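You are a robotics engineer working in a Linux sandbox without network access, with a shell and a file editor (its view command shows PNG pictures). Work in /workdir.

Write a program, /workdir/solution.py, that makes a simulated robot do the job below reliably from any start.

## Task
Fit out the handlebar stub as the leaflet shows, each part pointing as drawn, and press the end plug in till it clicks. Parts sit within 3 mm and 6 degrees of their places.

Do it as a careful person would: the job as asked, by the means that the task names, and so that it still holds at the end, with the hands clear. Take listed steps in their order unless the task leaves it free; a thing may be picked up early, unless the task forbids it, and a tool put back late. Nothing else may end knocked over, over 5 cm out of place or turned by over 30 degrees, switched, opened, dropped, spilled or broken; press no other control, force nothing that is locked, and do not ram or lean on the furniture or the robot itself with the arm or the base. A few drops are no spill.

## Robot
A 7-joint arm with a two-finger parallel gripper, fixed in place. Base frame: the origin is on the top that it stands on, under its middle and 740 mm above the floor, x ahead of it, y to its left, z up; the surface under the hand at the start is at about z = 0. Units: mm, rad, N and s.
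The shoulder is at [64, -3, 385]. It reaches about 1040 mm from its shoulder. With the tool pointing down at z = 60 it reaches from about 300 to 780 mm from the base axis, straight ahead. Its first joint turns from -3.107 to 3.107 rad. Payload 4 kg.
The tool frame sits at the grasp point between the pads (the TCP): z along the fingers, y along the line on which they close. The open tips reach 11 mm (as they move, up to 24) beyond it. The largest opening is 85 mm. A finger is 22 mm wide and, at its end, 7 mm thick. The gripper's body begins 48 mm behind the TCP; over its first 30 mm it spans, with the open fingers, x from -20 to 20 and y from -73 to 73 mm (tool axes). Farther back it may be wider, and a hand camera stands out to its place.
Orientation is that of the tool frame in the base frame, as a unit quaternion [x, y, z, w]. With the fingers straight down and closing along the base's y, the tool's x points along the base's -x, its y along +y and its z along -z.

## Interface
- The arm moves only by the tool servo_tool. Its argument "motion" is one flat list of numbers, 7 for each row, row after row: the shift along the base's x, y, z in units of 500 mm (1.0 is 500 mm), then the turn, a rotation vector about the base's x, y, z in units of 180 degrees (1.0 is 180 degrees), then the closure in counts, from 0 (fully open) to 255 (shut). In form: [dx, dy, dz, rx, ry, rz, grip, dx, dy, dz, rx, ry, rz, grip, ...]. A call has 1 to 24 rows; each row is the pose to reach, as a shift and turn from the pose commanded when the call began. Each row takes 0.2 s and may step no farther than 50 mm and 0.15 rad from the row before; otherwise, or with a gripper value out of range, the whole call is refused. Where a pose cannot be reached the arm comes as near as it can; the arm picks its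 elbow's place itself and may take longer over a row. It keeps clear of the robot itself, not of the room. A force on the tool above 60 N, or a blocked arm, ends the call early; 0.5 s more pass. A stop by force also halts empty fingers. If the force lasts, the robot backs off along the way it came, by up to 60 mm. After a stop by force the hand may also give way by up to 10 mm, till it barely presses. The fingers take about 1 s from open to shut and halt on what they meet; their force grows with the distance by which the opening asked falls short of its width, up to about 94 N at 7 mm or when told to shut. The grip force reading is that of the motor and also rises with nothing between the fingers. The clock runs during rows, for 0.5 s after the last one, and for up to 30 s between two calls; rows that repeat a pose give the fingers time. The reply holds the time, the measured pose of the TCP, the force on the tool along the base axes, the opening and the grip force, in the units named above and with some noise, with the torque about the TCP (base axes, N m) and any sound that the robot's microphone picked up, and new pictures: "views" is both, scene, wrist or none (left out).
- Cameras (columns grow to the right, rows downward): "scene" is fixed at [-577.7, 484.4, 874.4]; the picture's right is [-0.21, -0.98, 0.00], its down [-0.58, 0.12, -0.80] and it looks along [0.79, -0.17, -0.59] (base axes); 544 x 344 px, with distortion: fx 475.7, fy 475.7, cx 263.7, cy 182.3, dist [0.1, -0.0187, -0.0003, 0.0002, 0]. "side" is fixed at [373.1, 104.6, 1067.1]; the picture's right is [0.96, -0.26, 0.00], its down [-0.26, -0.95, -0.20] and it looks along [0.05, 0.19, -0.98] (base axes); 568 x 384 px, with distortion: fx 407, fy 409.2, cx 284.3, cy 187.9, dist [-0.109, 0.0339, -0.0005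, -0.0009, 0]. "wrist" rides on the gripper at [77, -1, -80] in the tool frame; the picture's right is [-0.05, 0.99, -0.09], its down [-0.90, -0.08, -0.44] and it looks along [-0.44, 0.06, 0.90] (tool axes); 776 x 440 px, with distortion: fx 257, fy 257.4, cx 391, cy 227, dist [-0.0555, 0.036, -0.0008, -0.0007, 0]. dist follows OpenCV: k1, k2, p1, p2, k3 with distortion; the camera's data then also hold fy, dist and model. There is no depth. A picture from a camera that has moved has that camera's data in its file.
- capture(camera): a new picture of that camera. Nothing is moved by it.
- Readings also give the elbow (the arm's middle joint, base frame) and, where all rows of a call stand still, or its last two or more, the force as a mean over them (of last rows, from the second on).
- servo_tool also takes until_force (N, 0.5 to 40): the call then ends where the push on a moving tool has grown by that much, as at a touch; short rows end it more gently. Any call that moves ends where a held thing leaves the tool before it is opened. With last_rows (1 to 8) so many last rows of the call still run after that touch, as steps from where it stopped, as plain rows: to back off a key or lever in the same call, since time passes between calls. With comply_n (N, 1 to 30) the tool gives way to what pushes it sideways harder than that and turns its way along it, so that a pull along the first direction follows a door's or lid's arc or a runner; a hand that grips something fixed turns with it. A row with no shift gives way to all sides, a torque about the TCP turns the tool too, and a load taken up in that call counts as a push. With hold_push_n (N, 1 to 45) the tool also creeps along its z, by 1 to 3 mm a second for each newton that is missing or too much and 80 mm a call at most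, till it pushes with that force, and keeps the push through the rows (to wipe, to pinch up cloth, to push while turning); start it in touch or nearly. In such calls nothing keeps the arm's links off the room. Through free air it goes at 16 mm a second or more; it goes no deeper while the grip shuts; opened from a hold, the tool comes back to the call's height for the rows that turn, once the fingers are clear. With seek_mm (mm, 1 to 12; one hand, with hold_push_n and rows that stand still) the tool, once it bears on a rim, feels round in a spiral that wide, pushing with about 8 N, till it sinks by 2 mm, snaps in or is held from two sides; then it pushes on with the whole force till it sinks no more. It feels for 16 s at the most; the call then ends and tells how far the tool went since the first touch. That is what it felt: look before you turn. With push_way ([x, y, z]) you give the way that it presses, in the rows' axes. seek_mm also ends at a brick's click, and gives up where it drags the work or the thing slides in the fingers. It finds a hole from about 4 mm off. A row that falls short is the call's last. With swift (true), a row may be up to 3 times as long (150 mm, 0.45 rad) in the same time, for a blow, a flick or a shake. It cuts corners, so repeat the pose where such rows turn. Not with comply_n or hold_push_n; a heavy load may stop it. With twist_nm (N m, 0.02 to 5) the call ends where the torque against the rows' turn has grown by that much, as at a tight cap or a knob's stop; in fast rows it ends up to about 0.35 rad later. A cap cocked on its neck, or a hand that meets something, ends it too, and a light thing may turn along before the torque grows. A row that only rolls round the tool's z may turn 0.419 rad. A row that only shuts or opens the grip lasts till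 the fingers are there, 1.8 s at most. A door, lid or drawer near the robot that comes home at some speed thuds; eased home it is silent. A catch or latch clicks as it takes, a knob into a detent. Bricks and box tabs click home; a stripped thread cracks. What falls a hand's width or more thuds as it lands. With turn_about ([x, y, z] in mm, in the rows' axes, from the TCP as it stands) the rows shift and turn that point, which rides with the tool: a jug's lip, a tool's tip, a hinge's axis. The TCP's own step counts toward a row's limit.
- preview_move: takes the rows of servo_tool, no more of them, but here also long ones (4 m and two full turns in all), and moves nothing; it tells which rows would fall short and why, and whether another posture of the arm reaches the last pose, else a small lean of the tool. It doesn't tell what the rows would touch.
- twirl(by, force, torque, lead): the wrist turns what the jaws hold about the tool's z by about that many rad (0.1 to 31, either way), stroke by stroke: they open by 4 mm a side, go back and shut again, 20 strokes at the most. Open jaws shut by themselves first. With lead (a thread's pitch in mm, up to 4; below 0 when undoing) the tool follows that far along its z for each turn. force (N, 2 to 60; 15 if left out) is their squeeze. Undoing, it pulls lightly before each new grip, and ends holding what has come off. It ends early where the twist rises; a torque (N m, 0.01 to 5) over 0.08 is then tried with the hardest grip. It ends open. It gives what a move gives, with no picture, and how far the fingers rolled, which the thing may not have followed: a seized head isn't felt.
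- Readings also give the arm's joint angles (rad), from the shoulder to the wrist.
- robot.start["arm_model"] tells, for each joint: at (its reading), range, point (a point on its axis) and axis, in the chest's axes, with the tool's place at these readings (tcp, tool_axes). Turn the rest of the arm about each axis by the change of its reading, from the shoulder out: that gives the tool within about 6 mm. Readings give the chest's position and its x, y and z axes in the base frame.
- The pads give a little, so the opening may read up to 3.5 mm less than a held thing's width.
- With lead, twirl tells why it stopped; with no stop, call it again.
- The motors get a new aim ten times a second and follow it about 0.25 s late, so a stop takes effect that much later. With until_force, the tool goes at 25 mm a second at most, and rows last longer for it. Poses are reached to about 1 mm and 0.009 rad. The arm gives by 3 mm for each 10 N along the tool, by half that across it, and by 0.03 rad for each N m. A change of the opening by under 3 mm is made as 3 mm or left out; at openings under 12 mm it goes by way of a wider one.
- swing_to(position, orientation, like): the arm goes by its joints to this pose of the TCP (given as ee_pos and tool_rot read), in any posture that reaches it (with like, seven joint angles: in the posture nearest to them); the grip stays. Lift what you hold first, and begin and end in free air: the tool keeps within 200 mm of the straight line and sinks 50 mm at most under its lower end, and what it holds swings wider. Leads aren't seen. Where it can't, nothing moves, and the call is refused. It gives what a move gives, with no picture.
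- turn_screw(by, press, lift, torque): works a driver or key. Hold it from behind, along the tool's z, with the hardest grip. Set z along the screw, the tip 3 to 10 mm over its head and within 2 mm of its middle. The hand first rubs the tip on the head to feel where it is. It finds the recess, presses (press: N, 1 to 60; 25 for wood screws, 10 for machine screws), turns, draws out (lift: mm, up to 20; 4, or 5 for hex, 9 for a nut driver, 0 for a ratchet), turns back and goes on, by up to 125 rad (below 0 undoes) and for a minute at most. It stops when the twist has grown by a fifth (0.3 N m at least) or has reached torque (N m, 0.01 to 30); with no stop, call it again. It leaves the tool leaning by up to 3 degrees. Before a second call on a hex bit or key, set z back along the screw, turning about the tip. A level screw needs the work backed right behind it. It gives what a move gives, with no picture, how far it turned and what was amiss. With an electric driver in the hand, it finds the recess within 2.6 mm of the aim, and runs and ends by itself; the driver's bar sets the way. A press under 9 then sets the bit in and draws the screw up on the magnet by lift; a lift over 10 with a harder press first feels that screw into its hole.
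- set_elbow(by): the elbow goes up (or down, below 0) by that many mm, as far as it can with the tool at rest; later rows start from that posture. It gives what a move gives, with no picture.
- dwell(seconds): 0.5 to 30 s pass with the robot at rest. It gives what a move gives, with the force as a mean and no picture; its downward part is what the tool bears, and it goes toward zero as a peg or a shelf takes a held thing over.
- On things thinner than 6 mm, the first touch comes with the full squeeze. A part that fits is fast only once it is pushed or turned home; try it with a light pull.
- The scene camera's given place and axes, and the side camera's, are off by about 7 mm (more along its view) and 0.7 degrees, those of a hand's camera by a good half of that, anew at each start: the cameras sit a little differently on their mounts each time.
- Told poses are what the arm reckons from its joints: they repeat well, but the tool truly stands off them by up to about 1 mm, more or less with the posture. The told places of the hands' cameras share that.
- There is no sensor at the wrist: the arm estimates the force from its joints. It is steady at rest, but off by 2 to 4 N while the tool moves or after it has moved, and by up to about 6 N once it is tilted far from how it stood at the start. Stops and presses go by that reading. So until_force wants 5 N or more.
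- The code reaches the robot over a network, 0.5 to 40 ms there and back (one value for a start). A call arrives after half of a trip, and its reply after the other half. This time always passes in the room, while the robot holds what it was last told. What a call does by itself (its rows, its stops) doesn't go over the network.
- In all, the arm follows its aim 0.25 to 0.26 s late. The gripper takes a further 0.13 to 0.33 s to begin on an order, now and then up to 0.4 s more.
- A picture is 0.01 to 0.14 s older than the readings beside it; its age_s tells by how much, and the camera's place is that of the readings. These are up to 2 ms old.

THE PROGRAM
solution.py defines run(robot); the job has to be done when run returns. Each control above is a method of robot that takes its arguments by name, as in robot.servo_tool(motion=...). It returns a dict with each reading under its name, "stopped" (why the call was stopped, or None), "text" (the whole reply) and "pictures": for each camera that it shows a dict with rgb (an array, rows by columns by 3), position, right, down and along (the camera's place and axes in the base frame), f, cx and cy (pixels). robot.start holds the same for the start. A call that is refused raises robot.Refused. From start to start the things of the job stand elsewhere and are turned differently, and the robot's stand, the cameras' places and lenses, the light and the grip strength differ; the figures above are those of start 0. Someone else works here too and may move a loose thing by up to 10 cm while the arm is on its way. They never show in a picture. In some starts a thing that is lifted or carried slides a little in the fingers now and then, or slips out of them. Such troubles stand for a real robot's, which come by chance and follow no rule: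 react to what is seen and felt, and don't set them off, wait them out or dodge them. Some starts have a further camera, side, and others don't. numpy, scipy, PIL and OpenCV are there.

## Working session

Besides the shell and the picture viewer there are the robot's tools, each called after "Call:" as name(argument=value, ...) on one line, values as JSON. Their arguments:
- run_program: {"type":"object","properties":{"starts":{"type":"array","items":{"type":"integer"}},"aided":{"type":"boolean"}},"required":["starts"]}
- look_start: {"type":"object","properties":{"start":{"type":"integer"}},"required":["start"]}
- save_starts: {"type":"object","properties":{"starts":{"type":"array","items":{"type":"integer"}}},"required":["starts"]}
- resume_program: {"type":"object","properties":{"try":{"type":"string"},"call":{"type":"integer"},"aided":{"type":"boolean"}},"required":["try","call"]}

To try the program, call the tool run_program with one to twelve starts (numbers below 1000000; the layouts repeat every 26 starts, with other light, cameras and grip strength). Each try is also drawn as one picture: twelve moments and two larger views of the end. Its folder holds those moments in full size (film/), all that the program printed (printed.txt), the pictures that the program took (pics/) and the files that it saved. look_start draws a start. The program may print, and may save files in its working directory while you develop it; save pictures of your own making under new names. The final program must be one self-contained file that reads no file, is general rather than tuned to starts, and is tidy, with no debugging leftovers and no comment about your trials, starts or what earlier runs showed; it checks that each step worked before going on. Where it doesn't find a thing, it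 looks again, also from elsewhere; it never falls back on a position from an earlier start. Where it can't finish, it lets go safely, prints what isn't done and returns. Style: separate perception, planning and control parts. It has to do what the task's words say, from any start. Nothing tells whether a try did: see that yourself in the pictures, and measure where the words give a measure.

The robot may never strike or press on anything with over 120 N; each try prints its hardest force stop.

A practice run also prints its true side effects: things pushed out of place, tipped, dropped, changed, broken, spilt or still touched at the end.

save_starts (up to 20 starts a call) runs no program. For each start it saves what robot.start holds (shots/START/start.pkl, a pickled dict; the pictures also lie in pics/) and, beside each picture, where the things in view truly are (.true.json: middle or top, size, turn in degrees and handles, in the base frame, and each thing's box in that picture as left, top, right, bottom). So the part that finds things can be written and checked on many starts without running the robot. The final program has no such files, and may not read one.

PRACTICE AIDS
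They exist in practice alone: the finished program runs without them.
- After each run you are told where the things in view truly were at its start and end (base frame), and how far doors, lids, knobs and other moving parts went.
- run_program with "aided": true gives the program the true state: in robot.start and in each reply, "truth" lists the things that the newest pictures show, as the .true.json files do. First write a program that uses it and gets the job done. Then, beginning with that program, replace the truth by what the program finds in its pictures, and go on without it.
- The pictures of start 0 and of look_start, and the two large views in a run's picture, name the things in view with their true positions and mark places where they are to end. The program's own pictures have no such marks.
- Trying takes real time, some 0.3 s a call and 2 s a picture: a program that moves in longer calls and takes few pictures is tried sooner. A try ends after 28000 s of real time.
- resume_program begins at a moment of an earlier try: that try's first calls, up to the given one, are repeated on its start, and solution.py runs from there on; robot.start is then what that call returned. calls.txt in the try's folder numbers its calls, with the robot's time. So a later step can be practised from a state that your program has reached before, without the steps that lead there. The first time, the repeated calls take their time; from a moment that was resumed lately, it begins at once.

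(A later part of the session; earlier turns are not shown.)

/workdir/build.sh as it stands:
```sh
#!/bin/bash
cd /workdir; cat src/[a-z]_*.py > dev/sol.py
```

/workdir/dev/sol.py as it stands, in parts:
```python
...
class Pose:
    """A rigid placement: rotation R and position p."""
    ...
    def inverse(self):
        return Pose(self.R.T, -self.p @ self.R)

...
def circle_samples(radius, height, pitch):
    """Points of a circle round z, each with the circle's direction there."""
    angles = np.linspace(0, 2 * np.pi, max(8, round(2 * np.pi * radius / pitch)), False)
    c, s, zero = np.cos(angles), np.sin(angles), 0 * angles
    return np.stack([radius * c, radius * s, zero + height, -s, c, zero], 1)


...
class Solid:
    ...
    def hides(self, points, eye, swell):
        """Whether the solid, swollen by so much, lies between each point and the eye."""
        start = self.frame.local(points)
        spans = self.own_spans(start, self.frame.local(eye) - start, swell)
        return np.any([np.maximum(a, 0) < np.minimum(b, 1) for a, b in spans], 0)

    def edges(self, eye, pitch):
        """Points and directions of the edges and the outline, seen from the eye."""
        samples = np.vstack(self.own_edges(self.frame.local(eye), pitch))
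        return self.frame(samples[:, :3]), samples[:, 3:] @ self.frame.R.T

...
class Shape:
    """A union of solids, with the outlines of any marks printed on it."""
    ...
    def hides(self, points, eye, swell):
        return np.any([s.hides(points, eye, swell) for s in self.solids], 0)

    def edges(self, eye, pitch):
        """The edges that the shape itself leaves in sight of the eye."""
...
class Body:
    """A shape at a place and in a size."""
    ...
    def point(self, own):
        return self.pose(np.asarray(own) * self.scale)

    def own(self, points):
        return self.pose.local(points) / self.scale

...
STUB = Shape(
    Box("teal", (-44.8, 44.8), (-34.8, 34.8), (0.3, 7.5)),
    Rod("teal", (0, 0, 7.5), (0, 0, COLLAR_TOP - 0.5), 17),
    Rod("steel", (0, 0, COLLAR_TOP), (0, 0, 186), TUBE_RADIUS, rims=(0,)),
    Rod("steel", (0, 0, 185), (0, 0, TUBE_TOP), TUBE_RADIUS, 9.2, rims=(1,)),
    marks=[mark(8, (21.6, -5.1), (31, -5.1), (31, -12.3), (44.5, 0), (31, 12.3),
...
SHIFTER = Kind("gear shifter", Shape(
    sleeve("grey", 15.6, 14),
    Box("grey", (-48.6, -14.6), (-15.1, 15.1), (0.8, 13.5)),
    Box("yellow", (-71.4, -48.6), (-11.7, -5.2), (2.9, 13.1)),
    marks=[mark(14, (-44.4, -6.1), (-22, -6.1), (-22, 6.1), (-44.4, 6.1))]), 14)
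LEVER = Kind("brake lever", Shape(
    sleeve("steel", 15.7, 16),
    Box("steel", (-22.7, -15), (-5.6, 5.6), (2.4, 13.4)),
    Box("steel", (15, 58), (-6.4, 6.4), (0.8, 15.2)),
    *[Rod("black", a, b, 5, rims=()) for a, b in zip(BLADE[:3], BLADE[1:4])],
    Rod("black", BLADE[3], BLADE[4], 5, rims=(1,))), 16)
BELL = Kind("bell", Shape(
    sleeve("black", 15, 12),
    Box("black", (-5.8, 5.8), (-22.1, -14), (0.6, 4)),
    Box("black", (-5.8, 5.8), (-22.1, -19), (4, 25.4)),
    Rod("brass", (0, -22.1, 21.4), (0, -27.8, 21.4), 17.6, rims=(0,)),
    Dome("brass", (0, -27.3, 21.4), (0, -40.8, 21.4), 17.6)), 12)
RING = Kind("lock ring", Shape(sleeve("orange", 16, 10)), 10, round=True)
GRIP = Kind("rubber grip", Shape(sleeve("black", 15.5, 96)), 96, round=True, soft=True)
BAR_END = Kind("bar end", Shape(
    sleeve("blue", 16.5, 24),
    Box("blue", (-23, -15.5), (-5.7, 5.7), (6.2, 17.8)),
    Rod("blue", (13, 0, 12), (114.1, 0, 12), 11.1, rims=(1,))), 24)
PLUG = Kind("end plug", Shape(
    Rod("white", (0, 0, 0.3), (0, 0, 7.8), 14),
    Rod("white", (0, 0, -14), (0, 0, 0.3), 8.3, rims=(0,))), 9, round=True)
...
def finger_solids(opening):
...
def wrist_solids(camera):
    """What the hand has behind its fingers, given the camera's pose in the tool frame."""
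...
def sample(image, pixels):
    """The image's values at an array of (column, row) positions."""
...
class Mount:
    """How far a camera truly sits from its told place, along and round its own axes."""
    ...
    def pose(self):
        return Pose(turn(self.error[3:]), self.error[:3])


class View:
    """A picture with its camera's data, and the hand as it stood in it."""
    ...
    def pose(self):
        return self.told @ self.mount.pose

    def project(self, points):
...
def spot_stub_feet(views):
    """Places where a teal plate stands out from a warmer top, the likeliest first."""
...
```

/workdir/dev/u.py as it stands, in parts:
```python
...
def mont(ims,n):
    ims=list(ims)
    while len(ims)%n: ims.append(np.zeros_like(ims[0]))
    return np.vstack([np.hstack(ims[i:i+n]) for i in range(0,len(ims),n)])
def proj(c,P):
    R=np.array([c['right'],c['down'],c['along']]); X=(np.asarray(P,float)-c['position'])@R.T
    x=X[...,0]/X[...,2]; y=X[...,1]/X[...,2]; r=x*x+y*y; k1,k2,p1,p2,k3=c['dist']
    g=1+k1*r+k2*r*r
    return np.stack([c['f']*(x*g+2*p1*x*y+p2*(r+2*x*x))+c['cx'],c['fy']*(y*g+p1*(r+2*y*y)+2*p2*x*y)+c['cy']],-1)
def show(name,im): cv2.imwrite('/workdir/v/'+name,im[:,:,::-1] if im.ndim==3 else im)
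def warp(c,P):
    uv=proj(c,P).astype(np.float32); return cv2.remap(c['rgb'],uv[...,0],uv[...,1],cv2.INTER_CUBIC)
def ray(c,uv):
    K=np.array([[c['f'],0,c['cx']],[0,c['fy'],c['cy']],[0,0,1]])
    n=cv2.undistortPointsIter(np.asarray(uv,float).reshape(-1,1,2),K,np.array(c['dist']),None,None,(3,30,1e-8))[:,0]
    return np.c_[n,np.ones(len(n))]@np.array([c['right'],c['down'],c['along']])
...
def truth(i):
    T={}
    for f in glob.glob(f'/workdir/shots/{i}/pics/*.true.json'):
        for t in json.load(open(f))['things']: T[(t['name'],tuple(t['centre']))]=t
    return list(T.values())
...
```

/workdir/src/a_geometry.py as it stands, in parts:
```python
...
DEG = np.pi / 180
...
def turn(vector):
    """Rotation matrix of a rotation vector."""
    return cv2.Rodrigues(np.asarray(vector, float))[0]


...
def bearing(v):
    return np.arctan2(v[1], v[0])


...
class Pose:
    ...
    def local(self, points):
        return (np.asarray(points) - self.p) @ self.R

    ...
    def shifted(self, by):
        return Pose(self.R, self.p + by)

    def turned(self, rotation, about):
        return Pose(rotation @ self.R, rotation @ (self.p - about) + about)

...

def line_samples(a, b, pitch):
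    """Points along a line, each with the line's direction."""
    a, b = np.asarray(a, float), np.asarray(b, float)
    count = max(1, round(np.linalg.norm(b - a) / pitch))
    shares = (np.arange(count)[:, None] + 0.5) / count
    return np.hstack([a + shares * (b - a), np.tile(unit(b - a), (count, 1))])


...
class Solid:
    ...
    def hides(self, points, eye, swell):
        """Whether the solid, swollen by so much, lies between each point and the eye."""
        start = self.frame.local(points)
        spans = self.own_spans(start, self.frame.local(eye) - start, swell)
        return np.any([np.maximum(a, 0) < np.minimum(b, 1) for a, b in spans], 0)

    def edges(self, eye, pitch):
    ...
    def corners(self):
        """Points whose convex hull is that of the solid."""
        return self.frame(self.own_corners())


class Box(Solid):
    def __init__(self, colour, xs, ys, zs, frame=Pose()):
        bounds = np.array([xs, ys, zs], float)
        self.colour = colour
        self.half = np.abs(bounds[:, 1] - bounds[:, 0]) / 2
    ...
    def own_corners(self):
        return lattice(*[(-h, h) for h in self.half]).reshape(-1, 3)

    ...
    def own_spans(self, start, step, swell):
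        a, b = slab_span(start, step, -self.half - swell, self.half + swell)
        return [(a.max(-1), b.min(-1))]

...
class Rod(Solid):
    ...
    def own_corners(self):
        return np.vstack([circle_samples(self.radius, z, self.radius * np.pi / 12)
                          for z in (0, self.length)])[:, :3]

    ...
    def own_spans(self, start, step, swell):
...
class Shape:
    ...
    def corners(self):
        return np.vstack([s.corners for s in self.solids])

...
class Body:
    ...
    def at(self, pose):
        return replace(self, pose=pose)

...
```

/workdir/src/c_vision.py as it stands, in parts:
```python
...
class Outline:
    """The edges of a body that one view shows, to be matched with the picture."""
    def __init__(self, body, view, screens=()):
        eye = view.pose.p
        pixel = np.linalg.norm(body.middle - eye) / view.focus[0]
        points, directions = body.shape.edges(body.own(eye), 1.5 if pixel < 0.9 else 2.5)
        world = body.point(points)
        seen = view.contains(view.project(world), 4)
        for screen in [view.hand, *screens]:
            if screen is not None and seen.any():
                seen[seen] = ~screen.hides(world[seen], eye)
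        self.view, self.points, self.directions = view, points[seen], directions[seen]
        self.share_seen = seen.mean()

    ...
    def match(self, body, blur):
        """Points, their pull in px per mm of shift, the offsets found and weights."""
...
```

```bash
cd /workdir && cat > dev/leaf.py <<'E'
import sys; sys.path.insert(0,'/workdir/dev')
from u import *
sift=cv2.SIFT_create(contrastThreshold=0.02)
# reference from start 7
L=pickle.load(open('/workdir/runs/008_start7/log.pkl','rb')); c=L[3]['pictures']['wrist']
k=776/620
cor=np.array([[1353-1240,662-352],[1249-1240,377-352],[1489-1240,446-352],[1492-1240,628-352]])*k
d=ray(c,cor)
W,H=620,400
# homography: page -> ray
def fitH(p,d):
    A=[]
    for (x,y),r in zip(p,d):
        r=r/np.linalg.norm(r); S=np.array([[0,-r[2],r[1]],[r[2],0,-r[0]],[-r[1],r[0],0]])
        A.append(np.kron(S,[x/300,y/300,1]))
    Hh=np.linalg.svd(np.vstack(A))[2][-1].reshape(3,3)@np.diag([1/300,1/300,1])
    return Hh*np.sign((Hh@[*p[0],1])@d[0])
def rect(c,Hh):
    g=np.stack([*np.meshgrid(np.arange(W),np.arange(H)),np.ones((H,W))],-1)@Hh.T
    uv=proj(c,c['position']+g); ok=(g@c['along']>0.3*np.linalg.norm(g,axis=2))&(uv[...,0]>0)&(uv[...,0]<775)&(uv[...,1]>0)&(uv[...,1]<250)
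    return warp(c,c['position']+g),ok
H0=fitH(np.array([[0,0],[W,0],[W,H],[0,H]]),d)
ref,_=rect(c,H0)
ex=H0[:,0]; ey=H0[:,1]; print(ex/np.linalg.norm(ex),ey/np.linalg.norm(ey))
sc=(c['position'][2]+4)/-(H0@[0,H,1])[2]; print([ (c['position']+sc*H0@[*p,1]).round() for p in [[0,0],[W,0],[W,H],[0,H]]])
kr,dr=sift.detectAndCompute(ref,None)
out=[]
for s in (0,1,3,4,5,7,9,12,13,17,25,36):
    L=pickle.load(open(f'/workdir/runs/008_start{s}/log.pkl','rb')); acc=np.zeros((H,W,3)); best=np.zeros((H,W))
    for r in L[1:]:
        c=r['pictures']['wrist']; bst=None
        for yaw in np.radians(np.arange(0,180,45)):
            n=np.array([np.cos(yaw)*.8,np.sin(yaw)*.8,-.6]); e1=np.array([np.sin(yaw),-np.cos(yaw),0]); e2=np.cross(n,e1)
            M=np.array([e1/300,e2/300,n-e1*2-e2*1.3]).T
            g=np.stack([*np.meshgrid(np.arange(1200),np.arange(800)),np.ones((800,1200))],-1)@M.T
            im=warp(c,c['position']+g)*(g@c['along']>0.3*np.linalg.norm(g,axis=2))[...,None].astype(np.uint8)
            kp,de=sift.detectAndCompute(im,None)
            if de is None or len(kp)<10: continue
            m=[a for a,b in cv2.BFMatcher().knnMatch(dr,de,2) if a.distance<0.8*b.distance]
            if len(m)<8: continue
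            Hm,inl=cv2.findHomography(np.float32([kr[a.queryIdx].pt for a in m]),np.float32([kp[a.trainIdx].pt for a in m]),cv2.RANSAC,3)
            if Hm is not None and len({a.trainIdx for a,i in zip(m,inl) if i})>=20 and (bst is None or inl.sum()>bst[0]): bst=(inl.sum(),M@Hm)
        if bst:
            im,ok=rect(c,bst[1]); w=ok*float(bst[0]); up=w>best; acc[up]=im[up]; best[up]=w[up]
    acc=acc/np.percentile(acc,90,axis=(0,1))*235
    out.append(np.clip(acc,0,255).astype(np.uint8))
show('a.jpg',mont(out,3))
E
python dev/leaf.py
```

```text
[ 0.06433554 -0.99752622  0.02832642] [-0.83310779  0.02871474 -0.55236479]
[array([750., -47., 171.]), array([ 786., -596.,  187.]), array([ 521., -587.,   12.]), array([486., -38.,  -4.])]/workdir/dev/u.py:13: RuntimeWarning: overflow encountered in cast
  uv=proj(c,P).astype(np.float32); return cv2.remap(c['rgb'],uv[...,0],uv[...,1],cv2.INTER_CUBIC)
```

View /workdir/v/a.jpg

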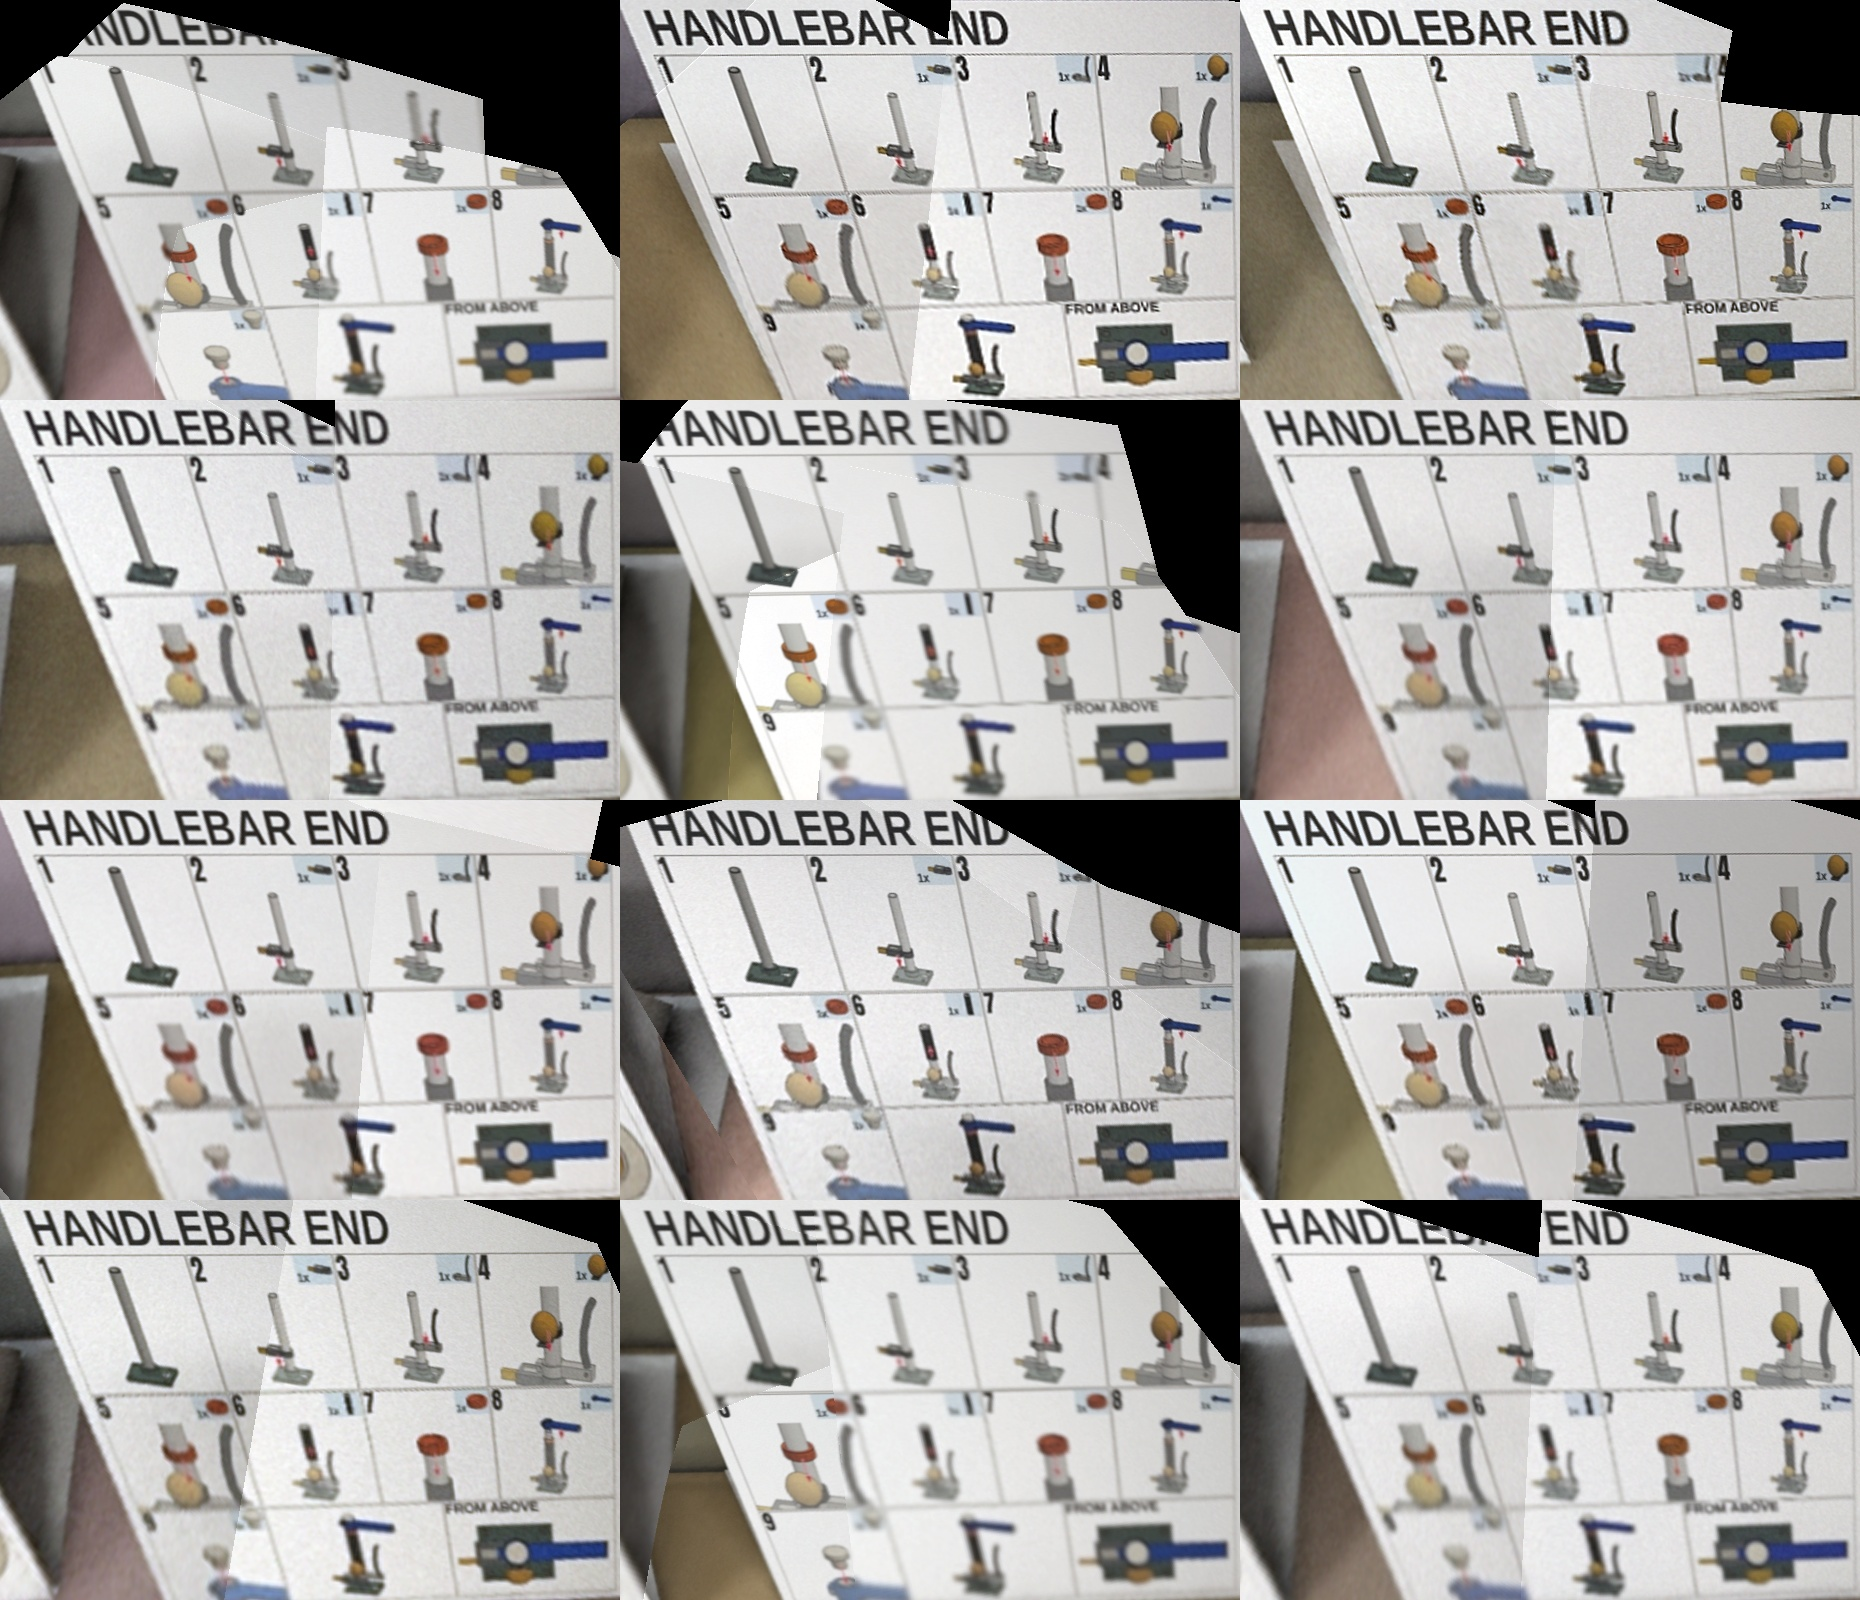

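```bash
cd /workdir && ./build.sh && cat > dev/d.py <<'E'
import sys; sys.path.insert(0,'/workdir/dev')
from u import *
from sol import *
import time
SS=(0,1,3,4,5,7,9,12,13,17,25,36)
def toolpose(r): return Pose(Rotation.from_quat(r['tool_rot']).as_matrix(),r['ee_pos'])
def load(s):
    L=pickle.load(open(f'/workdir/runs/008_start{s}/log.pkl','rb')); m=Mount(); V=[]
    for r in L[1:]:
        v=View(r['pictures']['wrist'],m); T=toolpose(r)
        v.hand=Body(Shape(*finger_solids(r['grip_width']),*wrist_solids(T.inverse()@v.told)[:3]),T); V.append(v)
    c=spot_stub_feet([View(p,Mount()) for p in L[0]['pictures'].values()])[0][0]
    return L,V,c
E
cat > dev/t2.py <<'E'
from d import *
ims=[]
for s in SS:
    L,V,c=load(s)
    ring=np.vstack([circle_samples(r,-3,5)[:,:3] for r in (70,90,110,130)])+c
    med=[]
    for v in V:
        ok=~v.hand.hides(ring,v.pose.p)
        t=np.log(sample(v.tone,v.project(ring[ok]))+4); ch=np.stack([t[:,0]-t[:,1],t[:,2]-t[:,1],t.mean(1)],1); med.append(np.median(ch,0)); sd=1.48*np.median(np.abs(ch-med[-1]),0)
    med=np.array(med); print(s,med.mean(0).round(2),med.std(0).round(3),sd.round(3))
    if s in (0,4,7,13,36,9):
        v=V[3]; t=np.log(cv2.GaussianBlur(v.tone,(0,0),1)+4); ch=np.stack([t[...,0]-t[...,1],t[...,2]-t[...,1],t.mean(2)],2)-med[3]
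        vis=np.clip(128+np.stack([ch[...,0],0*ch[...,0],ch[...,1]],2)*600,0,255).astype(np.uint8)
        im=v.rgb.copy()
        for p in v.project(v.hand.point(v.hand.shape.edges(v.hand.own(v.pose.p),1.0)[0])): cv2.circle(im,(int(p[0]),int(p[1])),1,(0,255,0),-1)
        ims+=[cv2.resize(x,None,fx=.6,fy=.6,interpolation=cv2.INTER_AREA) for x in (im,vis)]
show('a.png',mont(ims,4))
E
python dev/t2.py
```

```text
0 [ 0.25 -0.17  4.8 ] [0.005 0.004 0.034] [0.013 0.009 0.117]
1 [ 0.18 -0.33  4.81] [0.001 0.006 0.048] [0.013 0.019 0.08 ]
3 [ 0.19 -0.34  4.64] [0.002 0.004 0.055] [0.014 0.019 0.104]
4 [ 0.2  -0.22  4.5 ] [0.001 0.007 0.029] [0.014 0.029 0.136]
5 [ 0.14 -0.47  4.76] [0.003 0.006 0.043] [0.013 0.022 0.078]
7 [ 0.22 -0.17  5.13] [0.002 0.003 0.046] [0.02  0.01  0.112]
9 [ 0.23 -0.48  4.53] [0.002 0.007 0.063] [0.012 0.024 0.077]
12 [ 0.22 -0.19  4.91] [0.004 0.003 0.076] [0.022 0.013 0.188]
13 [ 0.09 -0.41  4.81] [0.001 0.007 0.079] [0.012 0.019 0.115]
17 [ 0.19 -0.23  4.78] [0.003 0.004 0.072] [0.015 0.016 0.115]
25 [ 0.18 -0.39  4.61] [0.003 0.005 0.062] [0.015 0.014 0.075]
36 [ 0.15 -0.21  4.56] [0.002 0.004 0.037] [0.013 0.012 0.072]
```

View /workdir/v/a.png

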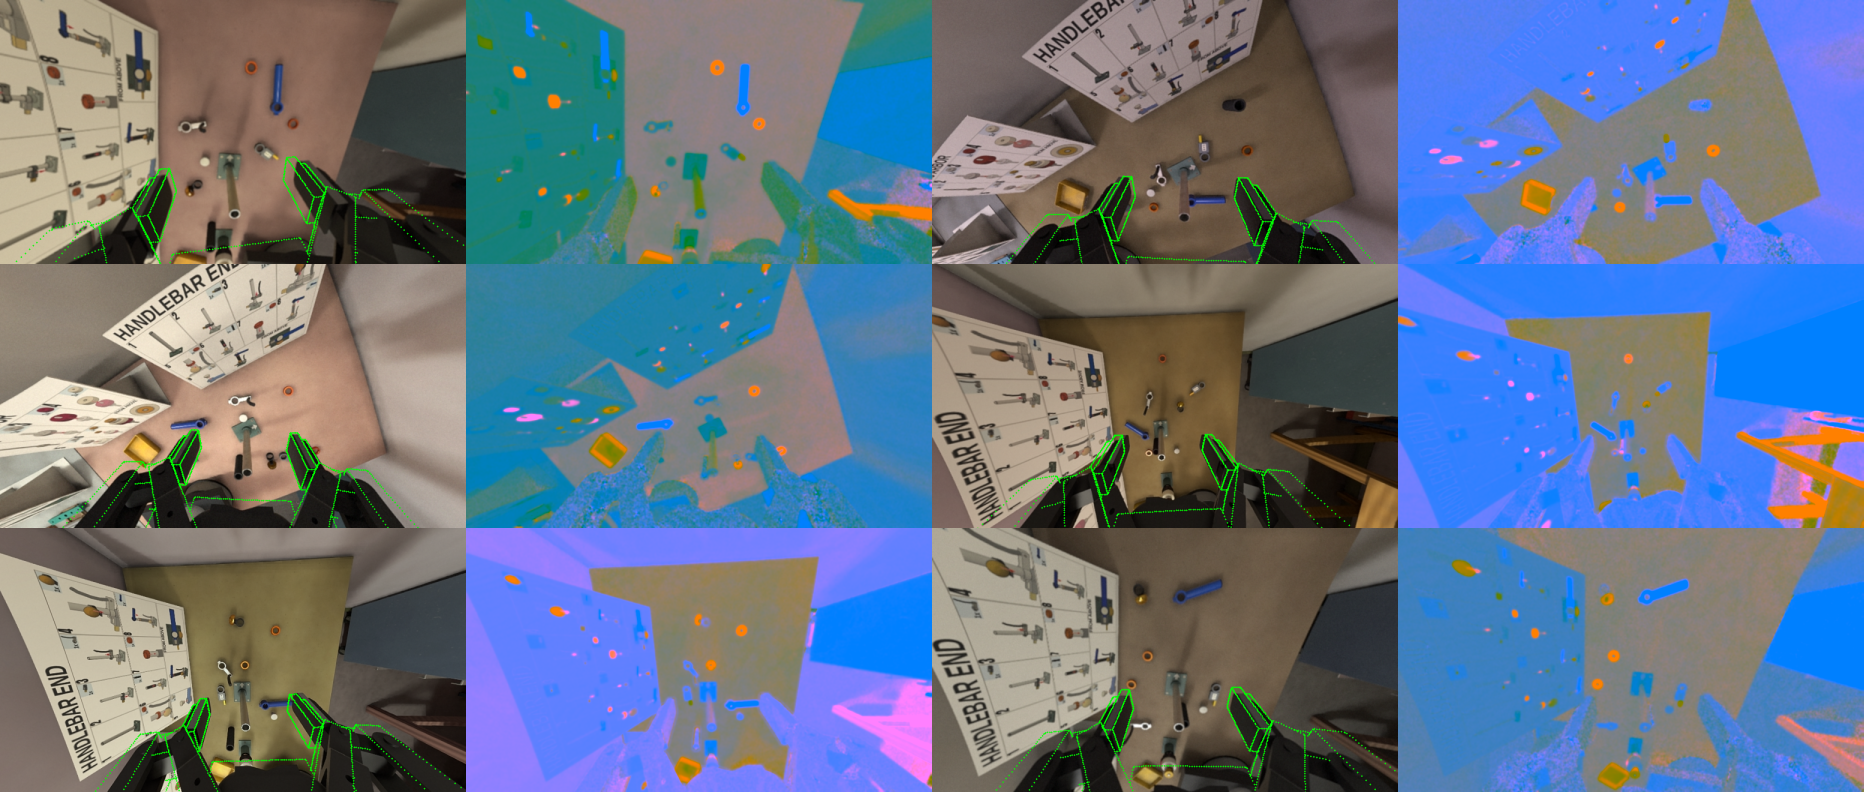

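```bash
cd /workdir && python - <<'E'
s=open('src/c_vision.py').read()
s+='''

def outlines_of(body, views, screens):
    found = [Outline(body, view, screens) for view in views]
    return [outline for outline in found if len(outline.points) > 12]


def support(body, views, screens=()):
    """The share of the body's outline that the pictures bear out."""
    sums = np.sum([(0, 5)] + [o.support(body) for o in outlines_of(body, views, screens)], 0)
    return sums[0] / sums[1]


def refine(body, views, leeway, blurs, screens=(), frame=None):
    """Moves the body onto the edges in the pictures. The leeway tells how far it may
    be off along and round the axes of the frame, the blurs (px) how far edges attract."""
    frame = frame or Pose(p=body.middle)
    first, leeway, change = body.pose, np.asarray(leeway, float), np.zeros(6)
    for blur in blurs:
        outlines = outlines_of(body, views, screens)
        for _ in range(3):
            normal, slope = np.eye(6) * 2, -change * 2
            for outline in outlines:
                world, pull, offsets, weights = outline.match(body, blur)
                effect = np.hstack([pull @ frame.R, np.cross(world - frame.p, pull) @ frame.R]) * leeway
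                normal += effect.T @ (effect * weights[:, None])
                slope += effect.T @ (offsets * weights)
            change += np.linalg.solve(normal, slope)
            shift, spin = (change * leeway).reshape(2, 3) @ frame.R.T
            body = body.at(first.turned(turn(spin), frame.p).shifted(shift))
    return body


def calibrate(bodies, views, blurs):
    """Fits bodies that stand on one top, in one common size, and the camera's mount."""
    mount, count = views[0].mount, 3 * len(bodies) + 8
    leeway = np.array([10, 10, 0.2] * len(bodies) + [10, 0.1, 4, 4, 5] + [0.4 * DEG] * 3)
    for blur in blurs:
        outlines = [outlines_of(b, views, [o for o in bodies if o is not b]) for b in bodies]
        for _ in range(3):
            normal, slope = np.eye(count) * 2, np.zeros(count)
            slope[-6:] = -2 * mount.error / leeway[-6:]
            for i, body in enumerate(bodies):
                used = np.r_[3 * i:3 * i + 3, count - 8:count]
                for outline in outlines[i]:
                    world, pull, offsets, weights = outline.match(body, blur)
                    lever, camera = world - body.pose.p, outline.view.pose
                    effect = np.column_stack([
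                        pull[:, :2], np.cross(lever, pull)[:, 2], pull[:, 2], (lever * pull).sum(1),
                        -pull @ camera.R, np.cross(camera.p - world, pull) @ camera.R]) * leeway[used]
                    normal[np.ix_(used, used)] += effect.T @ (effect * weights[:, None])
                    slope[used] += effect.T @ (offsets * weights)
            step = np.linalg.solve(normal, slope) * leeway
            rise, growth = step[-8:-6]
            bodies = [Body(b.shape, Pose(turn(Z * yaw) @ b.pose.R, b.pose.p + (x, y, rise)),
                           b.scale * (1 + growth))
                      for b, (x, y, yaw) in zip(bodies, step[:-8].reshape(-1, 3))]
            mount.error += step[-6:]
    return bodies
'''
s=s.replace('''            if screen is not None and seen.any():
                seen[seen] = ~screen.hides(world[seen], eye)''','''            if screen is not None:
                seen[seen] = ~screen.hides(world[seen], eye)''')
open('src/c_vision.py','w').write(s)
s=open('src/a_geometry.py').read()
s=s.replace('''        start = self.frame.local(points)
        spans = self.own_spans(start, self.frame.local(eye) - start, swell)
        return np.any([np.maximum(a, 0) < np.minimum(b, 1) for a, b in spans], 0)
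''','''        centre, radius = self.ball
        hidden = passes_near(points, eye, centre, radius + 2 * abs(swell))
        if hidden.any():
            start = self.frame.local(points[hidden])
            spans = self.own_spans(start, self.frame.local(eye) - start, swell)
            hidden[hidden] = np.any([np.maximum(a, 0) < np.minimum(b, 1) for a, b in spans], 0)
        return hidden
''')
s=s.replace('''        return self.frame(self.own_corners())

''','''        return self.frame(self.own_corners())

    @cached_property
    def ball(self):
        return ball_round(self.corners)

''')
s=s.replace('''def line_samples(''','''def ball_round(points):
    centre = (points.min(0) + points.max(0)) / 2
    return centre, np.linalg.norm(points - centre, axis=1).max()


def passes_near(points, eye, centre, radius):
    """Whether the line from the eye through each point comes so near to the centre."""
    rays, aim = points - eye, centre - eye
    return (rays @ aim) ** 2 > (aim @ aim - radius ** 2) * np.einsum("ij,ij->i", rays, rays)


def line_samples(''')
open('src/a_geometry.py','w').write(s)
E
./build.sh
cat >> dev/d.py <<'E'
N={'gear shifter':SHIFTER,'brake lever':LEVER,'brass bell':BELL,'lock ring':RING,'rubber grip':GRIP,'blue bar end':BAR_END,'end plug':PLUG}
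def from_truth(shape,t,s,z0):
    c=(shape.corners.min(0)+shape.corners.max(0))/2*s
    R=turn(Z*t['yaw']*DEG); p=np.array(t['centre'])-R@c; p[2]=z0+(14*s if shape is PLUG.shape else 0)
    return Body(shape,Pose(R,p),s)
def overlay(v,bodies,screens=(),n=300,pad=8,pts=None):
    uv=v.project(bodies[0].corners if pts is None else pts); c=(uv.min(0)+uv.max(0))/2; h=min((uv.max(0)-uv.min(0)).max()/2+pad,300); k=n/(2*h); o=c-h
    M=np.array([[k,0,-o[0]*k],[0,k,-o[1]*k]])
    im=cv2.warpAffine((255*(v.rgb/255.)**0.7).astype(np.uint8),M,(n,n),flags=cv2.INTER_CUBIC)
    for b in bodies:
        O=Outline(b,v,screens)
        for p in (v.project(b.point(O.points))-o)*k: cv2.circle(im,(int(p[0]*16),int(p[1]*16)),10,(0,255,0),-1,cv2.LINE_AA,4)
    return im
E
cat > dev/t3.py <<'E'
from d import *
out={}; ims=[]
for s in SS:
    L,V,c=load(s); t0=time.time()
    T=[t for t in truth(s) if t['name'] in N]; S=[t['size'][0]/138 for t in T if t['name']=='blue bar end'][0]; z0=np.median([t['foot_top_z'][0] for t in T])
    yaw=[t['yaw'] for t in truth(s) if 'arbor' in t['name'] or 'wheel' in t['name']]
    c=spot_stub_feet(V[:6])[0][0]
    best=max([refine(Body(STUB,Pose(turn(Z*a*DEG),(c[0],c[1],-3))),V[:6],[10,10,5,0,0,.3],[5,3,2]) for a in range(0,180,30)],key=lambda b:support(b,V[:6]))
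    b=calibrate([best],V,[5,3,2,1.5,1])[0]
    b2=b.at(Pose(turn(Z*np.pi)@b.pose.R,b.pose.p)); sa,sb=support(b,V),support(b2,V); b=b if sa>sb else b2
    b=calibrate([b],V,[1,0.7])[0]; m=V[0].mount
    print(s,b.pose.p.round(1),(bearing(b.pose.R[:,0])/DEG).round(1),round(b.scale,3),m.error[:3].round(1),(m.error[3:]/DEG).round(2),'sup %.2f %.2f'%(sa,sb),'truth',round(S,3),z0,round(time.time()-t0,1))
    B=[b]+[from_truth(N[t['name']].shape,t,b.scale,b.pose.p[2]) for t in T]
    B=calibrate(B,V,[2,1.5,1,0.7]); b=B[0]
    print('  ',b.pose.p.round(1),(bearing(b.pose.R[:,0])/DEG).round(1),round(b.scale,3),m.error[:3].round(1),(m.error[3:]/DEG).round(2),np.round([support(x,V) for x in B],2),round(time.time()-t0,1))
    out[s]=(m.error,[(n,x.pose.R,x.pose.p,x.scale) for n,x in zip(['stub']+[t['name'] for t in T],B)])
    ims+=[overlay(V[7],[b]),overlay(V[2],[b])]
pickle.dump(out,open('dev/cal.pkl','wb')); show('a.jpg',mont(ims,6))
E
python dev/t3.py
```

```text
0 [370.9 320.1  14.7] 5.7 0.945 [-2.4  6.7  4.1] [-0.22  0.49  0.33] sup 0.47 0.45 truth 0.949 0.0 1.9
   [370.9 320.    0.6] 5.7 0.947 [-2.7  1.1 11.6] [-0.18  0.36  0.31] [0.45 0.48 0.53 0.5  0.62 0.68 0.62 0.59 0.66] 3.2
1 [545.9 241.  -16.6] 1.4 1.041 [-3.3 -2.9  2.3] [-0.27 -0.    0.01] sup 0.62 0.58 truth 1.029 -6.0 1.8
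   [545.9 241.  -17.9] 1.6 1.039 [-3.1 -2.8  2.5] [-0.18 -0.05 -0.07] [0.61 0.64 0.6  0.61 0.75 0.86 0.78 0.7  0.72] 3.0
3 [452.6 262.7  -3.6] 2.0 0.991 [-2.7 -3.  -1.5] [ 0.11  0.27 -0.15] sup 0.57 0.54 truth 1.072 -5.0 1.7
   [452.5 262.7 -10.4] 2.0 0.999 [-2.5 -4.7  0.5] [ 0.21  0.22 -0.16] [0.57 0.55 0.33 0.54 0.73 0.82 0.7  0.65 0.09] 3.0
4 [-371.7  151.7   25.8] -173.0 0.777 [ 0.4 -0.5 -0.1] [ 0.03  0.07 -0.01] sup 0.24 0.24 truth 1.0 -2.0 0.7
   [-406.9  121.9   14.2] -161.2 0.923 [ 4.3  3.6 -4.8] [ 0.1  -0.28 -0.85] [0.18 0.42 0.41 0.2  0.54 0.56 0.38 0.4  0.56] 1.8
5 [345.6 261.2   4.1] -2.9 1.021 [5.1 3.  5.5] [-0.12  0.72  0.41] sup 0.52 0.49 truth 1.022 -5.0 1.7
   [345.6 261.2   1.6] -2.7 1.015 [5.1 2.5 8.6] [-0.04  0.65  0.34] [0.51 0.52 0.52 0.55 0.65 0.7  0.67 0.64 0.68] 2.9
7 [ 275.2 -290.5   -5.9] -83.7 1.036 [0.2 1.2 1.5] [ 0.05  0.18 -0.04] sup 0.57 0.60 truth 1.029 -5.0 1.7
   [ 275.2 -290.5   -6.9] -83.9 1.034 [0.4 1.4 1.1] [ 0.21  0.15 -0.07] [0.59 0.58 0.59 0.64 0.68 0.76 0.68 0.68 0.63] 3.0
9 [491.4 183.9 -17. ] -1.1 0.919 [-2.6 -6.5 -7.1] [-0.03  0.42 -0.09] sup 0.52 0.50 truth 0.92 -8.0 1.7
   [491.5 184.  -23.9] -0.9 0.929 [-2.3 -7.6 -5.4] [ 0.14  0.33 -0.15] [0.51 0.51 0.59 0.54 0.62 0.7  0.71 0.58 0.75] 3.0
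12 [410.2 493.1   2.9] 42.6 1.067 [-0.8  1.8  3.1] [-0.02 -0.09 -0.32] sup 0.57 0.54 truth 1.072 -6.0 1.7
   [410.3 493.1  -7.2] 42.6 1.082 [-0.6 -0.6  6. ] [ 0.17 -0.11 -0.37] [0.56 0.55 0.67 0.59 0.73 0.81 0.67 0.64 0.64] 3.0
13 [201.6 557.7  -3.5] 44.4 1.005 [-3.4  3.5  3.7] [-0.19  0.3  -0.06] sup 0.63 0.60 truth 1.0 -3.0 1.8
   [201.7 557.8 -10.5] 44.4 1.01 [-3.3  1.4  6.9] [-0.14  0.27 -0.08] [0.63 0.57 0.65 0.66 0.7  0.86 0.74 0.66 0.72] 3.0
17 [518.6 256.2   5.5] -2.9 0.911 [ 5.5 -0.5 -0.9] [-0.2  -0.29  0.29] sup 0.48 0.46 truth 0.913 -7.0 1.8
   [518.7 256.3  -1. ] -2.7 0.911 [ 6.2 -2.8  1.7] [-0.11 -0.4   0.25] [0.47 0.5  0.58 0.53 0.64 0.78 0.68 0.55 0.7 ] 3.1
25 [318.8 281.9   7. ] 1.8 0.936 [1.7 3.1 3.5] [-0.51  0.1   0.05] sup 0.44 0.42 truth 0.964 -1.0 1.8
   [318.8 281.9  -3. ] 1.9 0.951 [2.5 1.2 6.9] [-0.32 -0.   -0.05] [0.43 0.49 0.57 0.47 0.61 0.7  0.58 0.57 0.77] 3.2
36 [404.5 302.3   1.8] 4.4 0.989 [-0.8 -2.3  0. ] [-0.37  0.09 -0.2 ] sup 0.42 0.39 truth 1.0 -4.0 1.8
   [404.5 302.4  -7.4] 4.4 0.998 [-0.4 -3.5  4.5] [-0.09  0.05 -0.24] [0.4  0.49 0.54 0.49 0.61 0.67 0.63 0.59 0.67] 3.0
```

View /workdir/v/a.jpg

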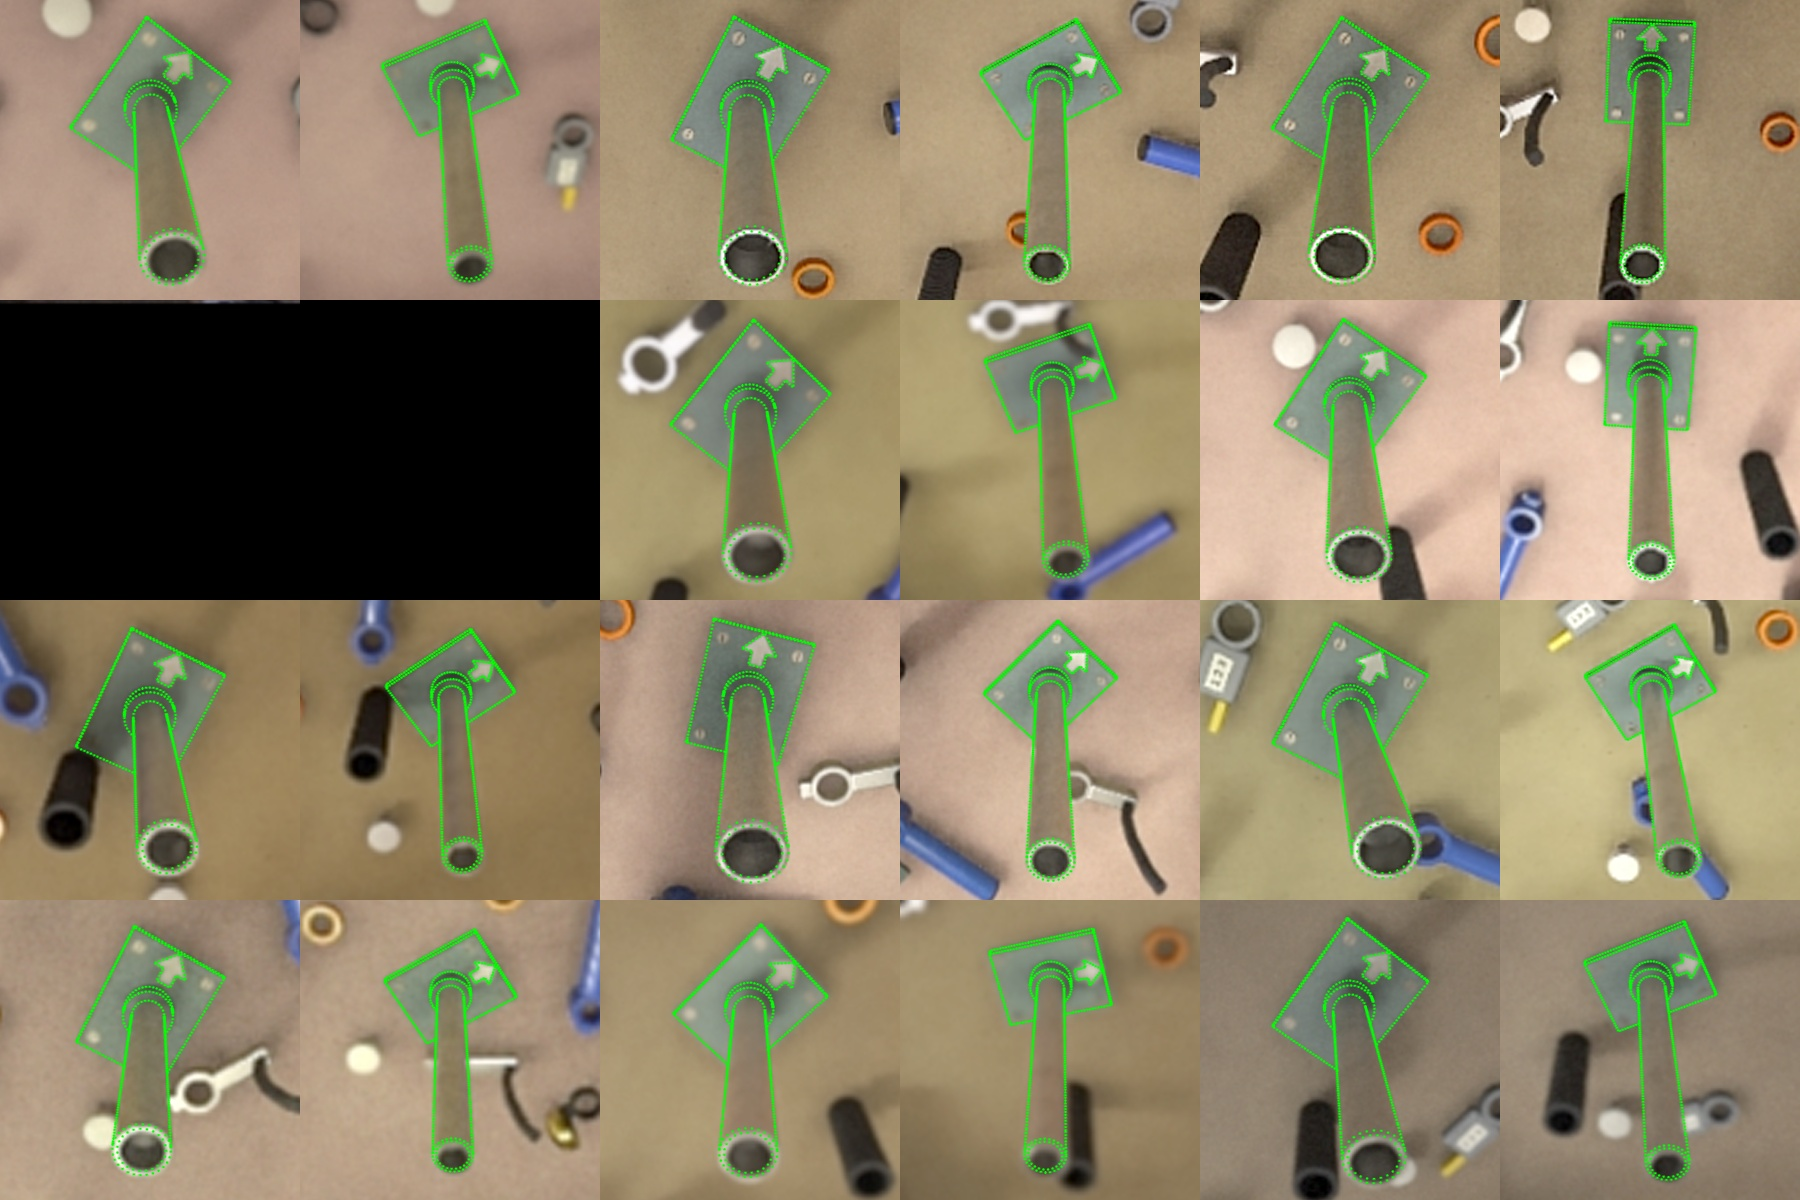

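```bash
cd /workdir && cat > dev/t4.py <<'E'
from d import *
L=pickle.load(open('/workdir/runs/005_start28/log.pkl','rb')); m=Mount(); V=[]
for r in L:
    v=View(r['pictures']['wrist'],m); T=toolpose(r)
    v.hand=Body(Shape(*finger_solids(r['grip_width']),*wrist_solids(T.inverse()@v.told)[:3]),T); V.append(v)
T=[t for t in truth(28) if t['name'] in N]
B=[Body(STUB,Pose(turn(Z*3.7*DEG),(400.4,303.9,-9)),1.043)]+[from_truth(N[t['name']].shape,t,1.043,-9) for t in T]
m.error[:]=[2.24,-.4,-3.58,0,-.22*DEG,.15*DEG]
B=calibrate(B,V,[2,1.5,1,.7,.7]); b=B[0]
print(b.pose.p.round(1),(bearing(b.pose.R[:,0])/DEG).round(1),round(b.scale,3),m.error[:3].round(2),(m.error[3:]/DEG).round(2),[r['grip_width'] for r in L])
pickle.dump((m.error,[(n,x.pose.R,x.pose.p,x.scale) for n,x in zip(['stub']+[t['name'] for t in T],B)]),open('dev/cal28b.pkl','wb'))
ims=[]
for j in (0,10):
  v=V[j]
  for side in (-1,1):
    pts=v.hand.point([(11,side*42,11),(-11,side*42,11),(11,side*50,-30),(-11,side*42,-30)])
    ims+=[overlay(v,[],n=450,pts=pts)]
    h=v.hand; v.hand=None; ims.append(overlay(v,[h],n=450,pts=pts)); v.hand=h
show('a.jpg',mont(ims,4))
E
python dev/t4.py
```

```text
[400.4 304.1  -8.7] 3.7 1.043 [ 2.17 -0.31 -3.45] [-0.05 -0.21  0.14] [85.2, 85.2, 85.2, 85.2, 85.2, 85.2, 85.2, 85.2, 85.2, 85.2, 85.2, 85.2, 85.2, 85.2, 85.2, 85.2, 85.2, 85.2, 85.2, 85.2, 85.2, 85.2, 85.2]
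```

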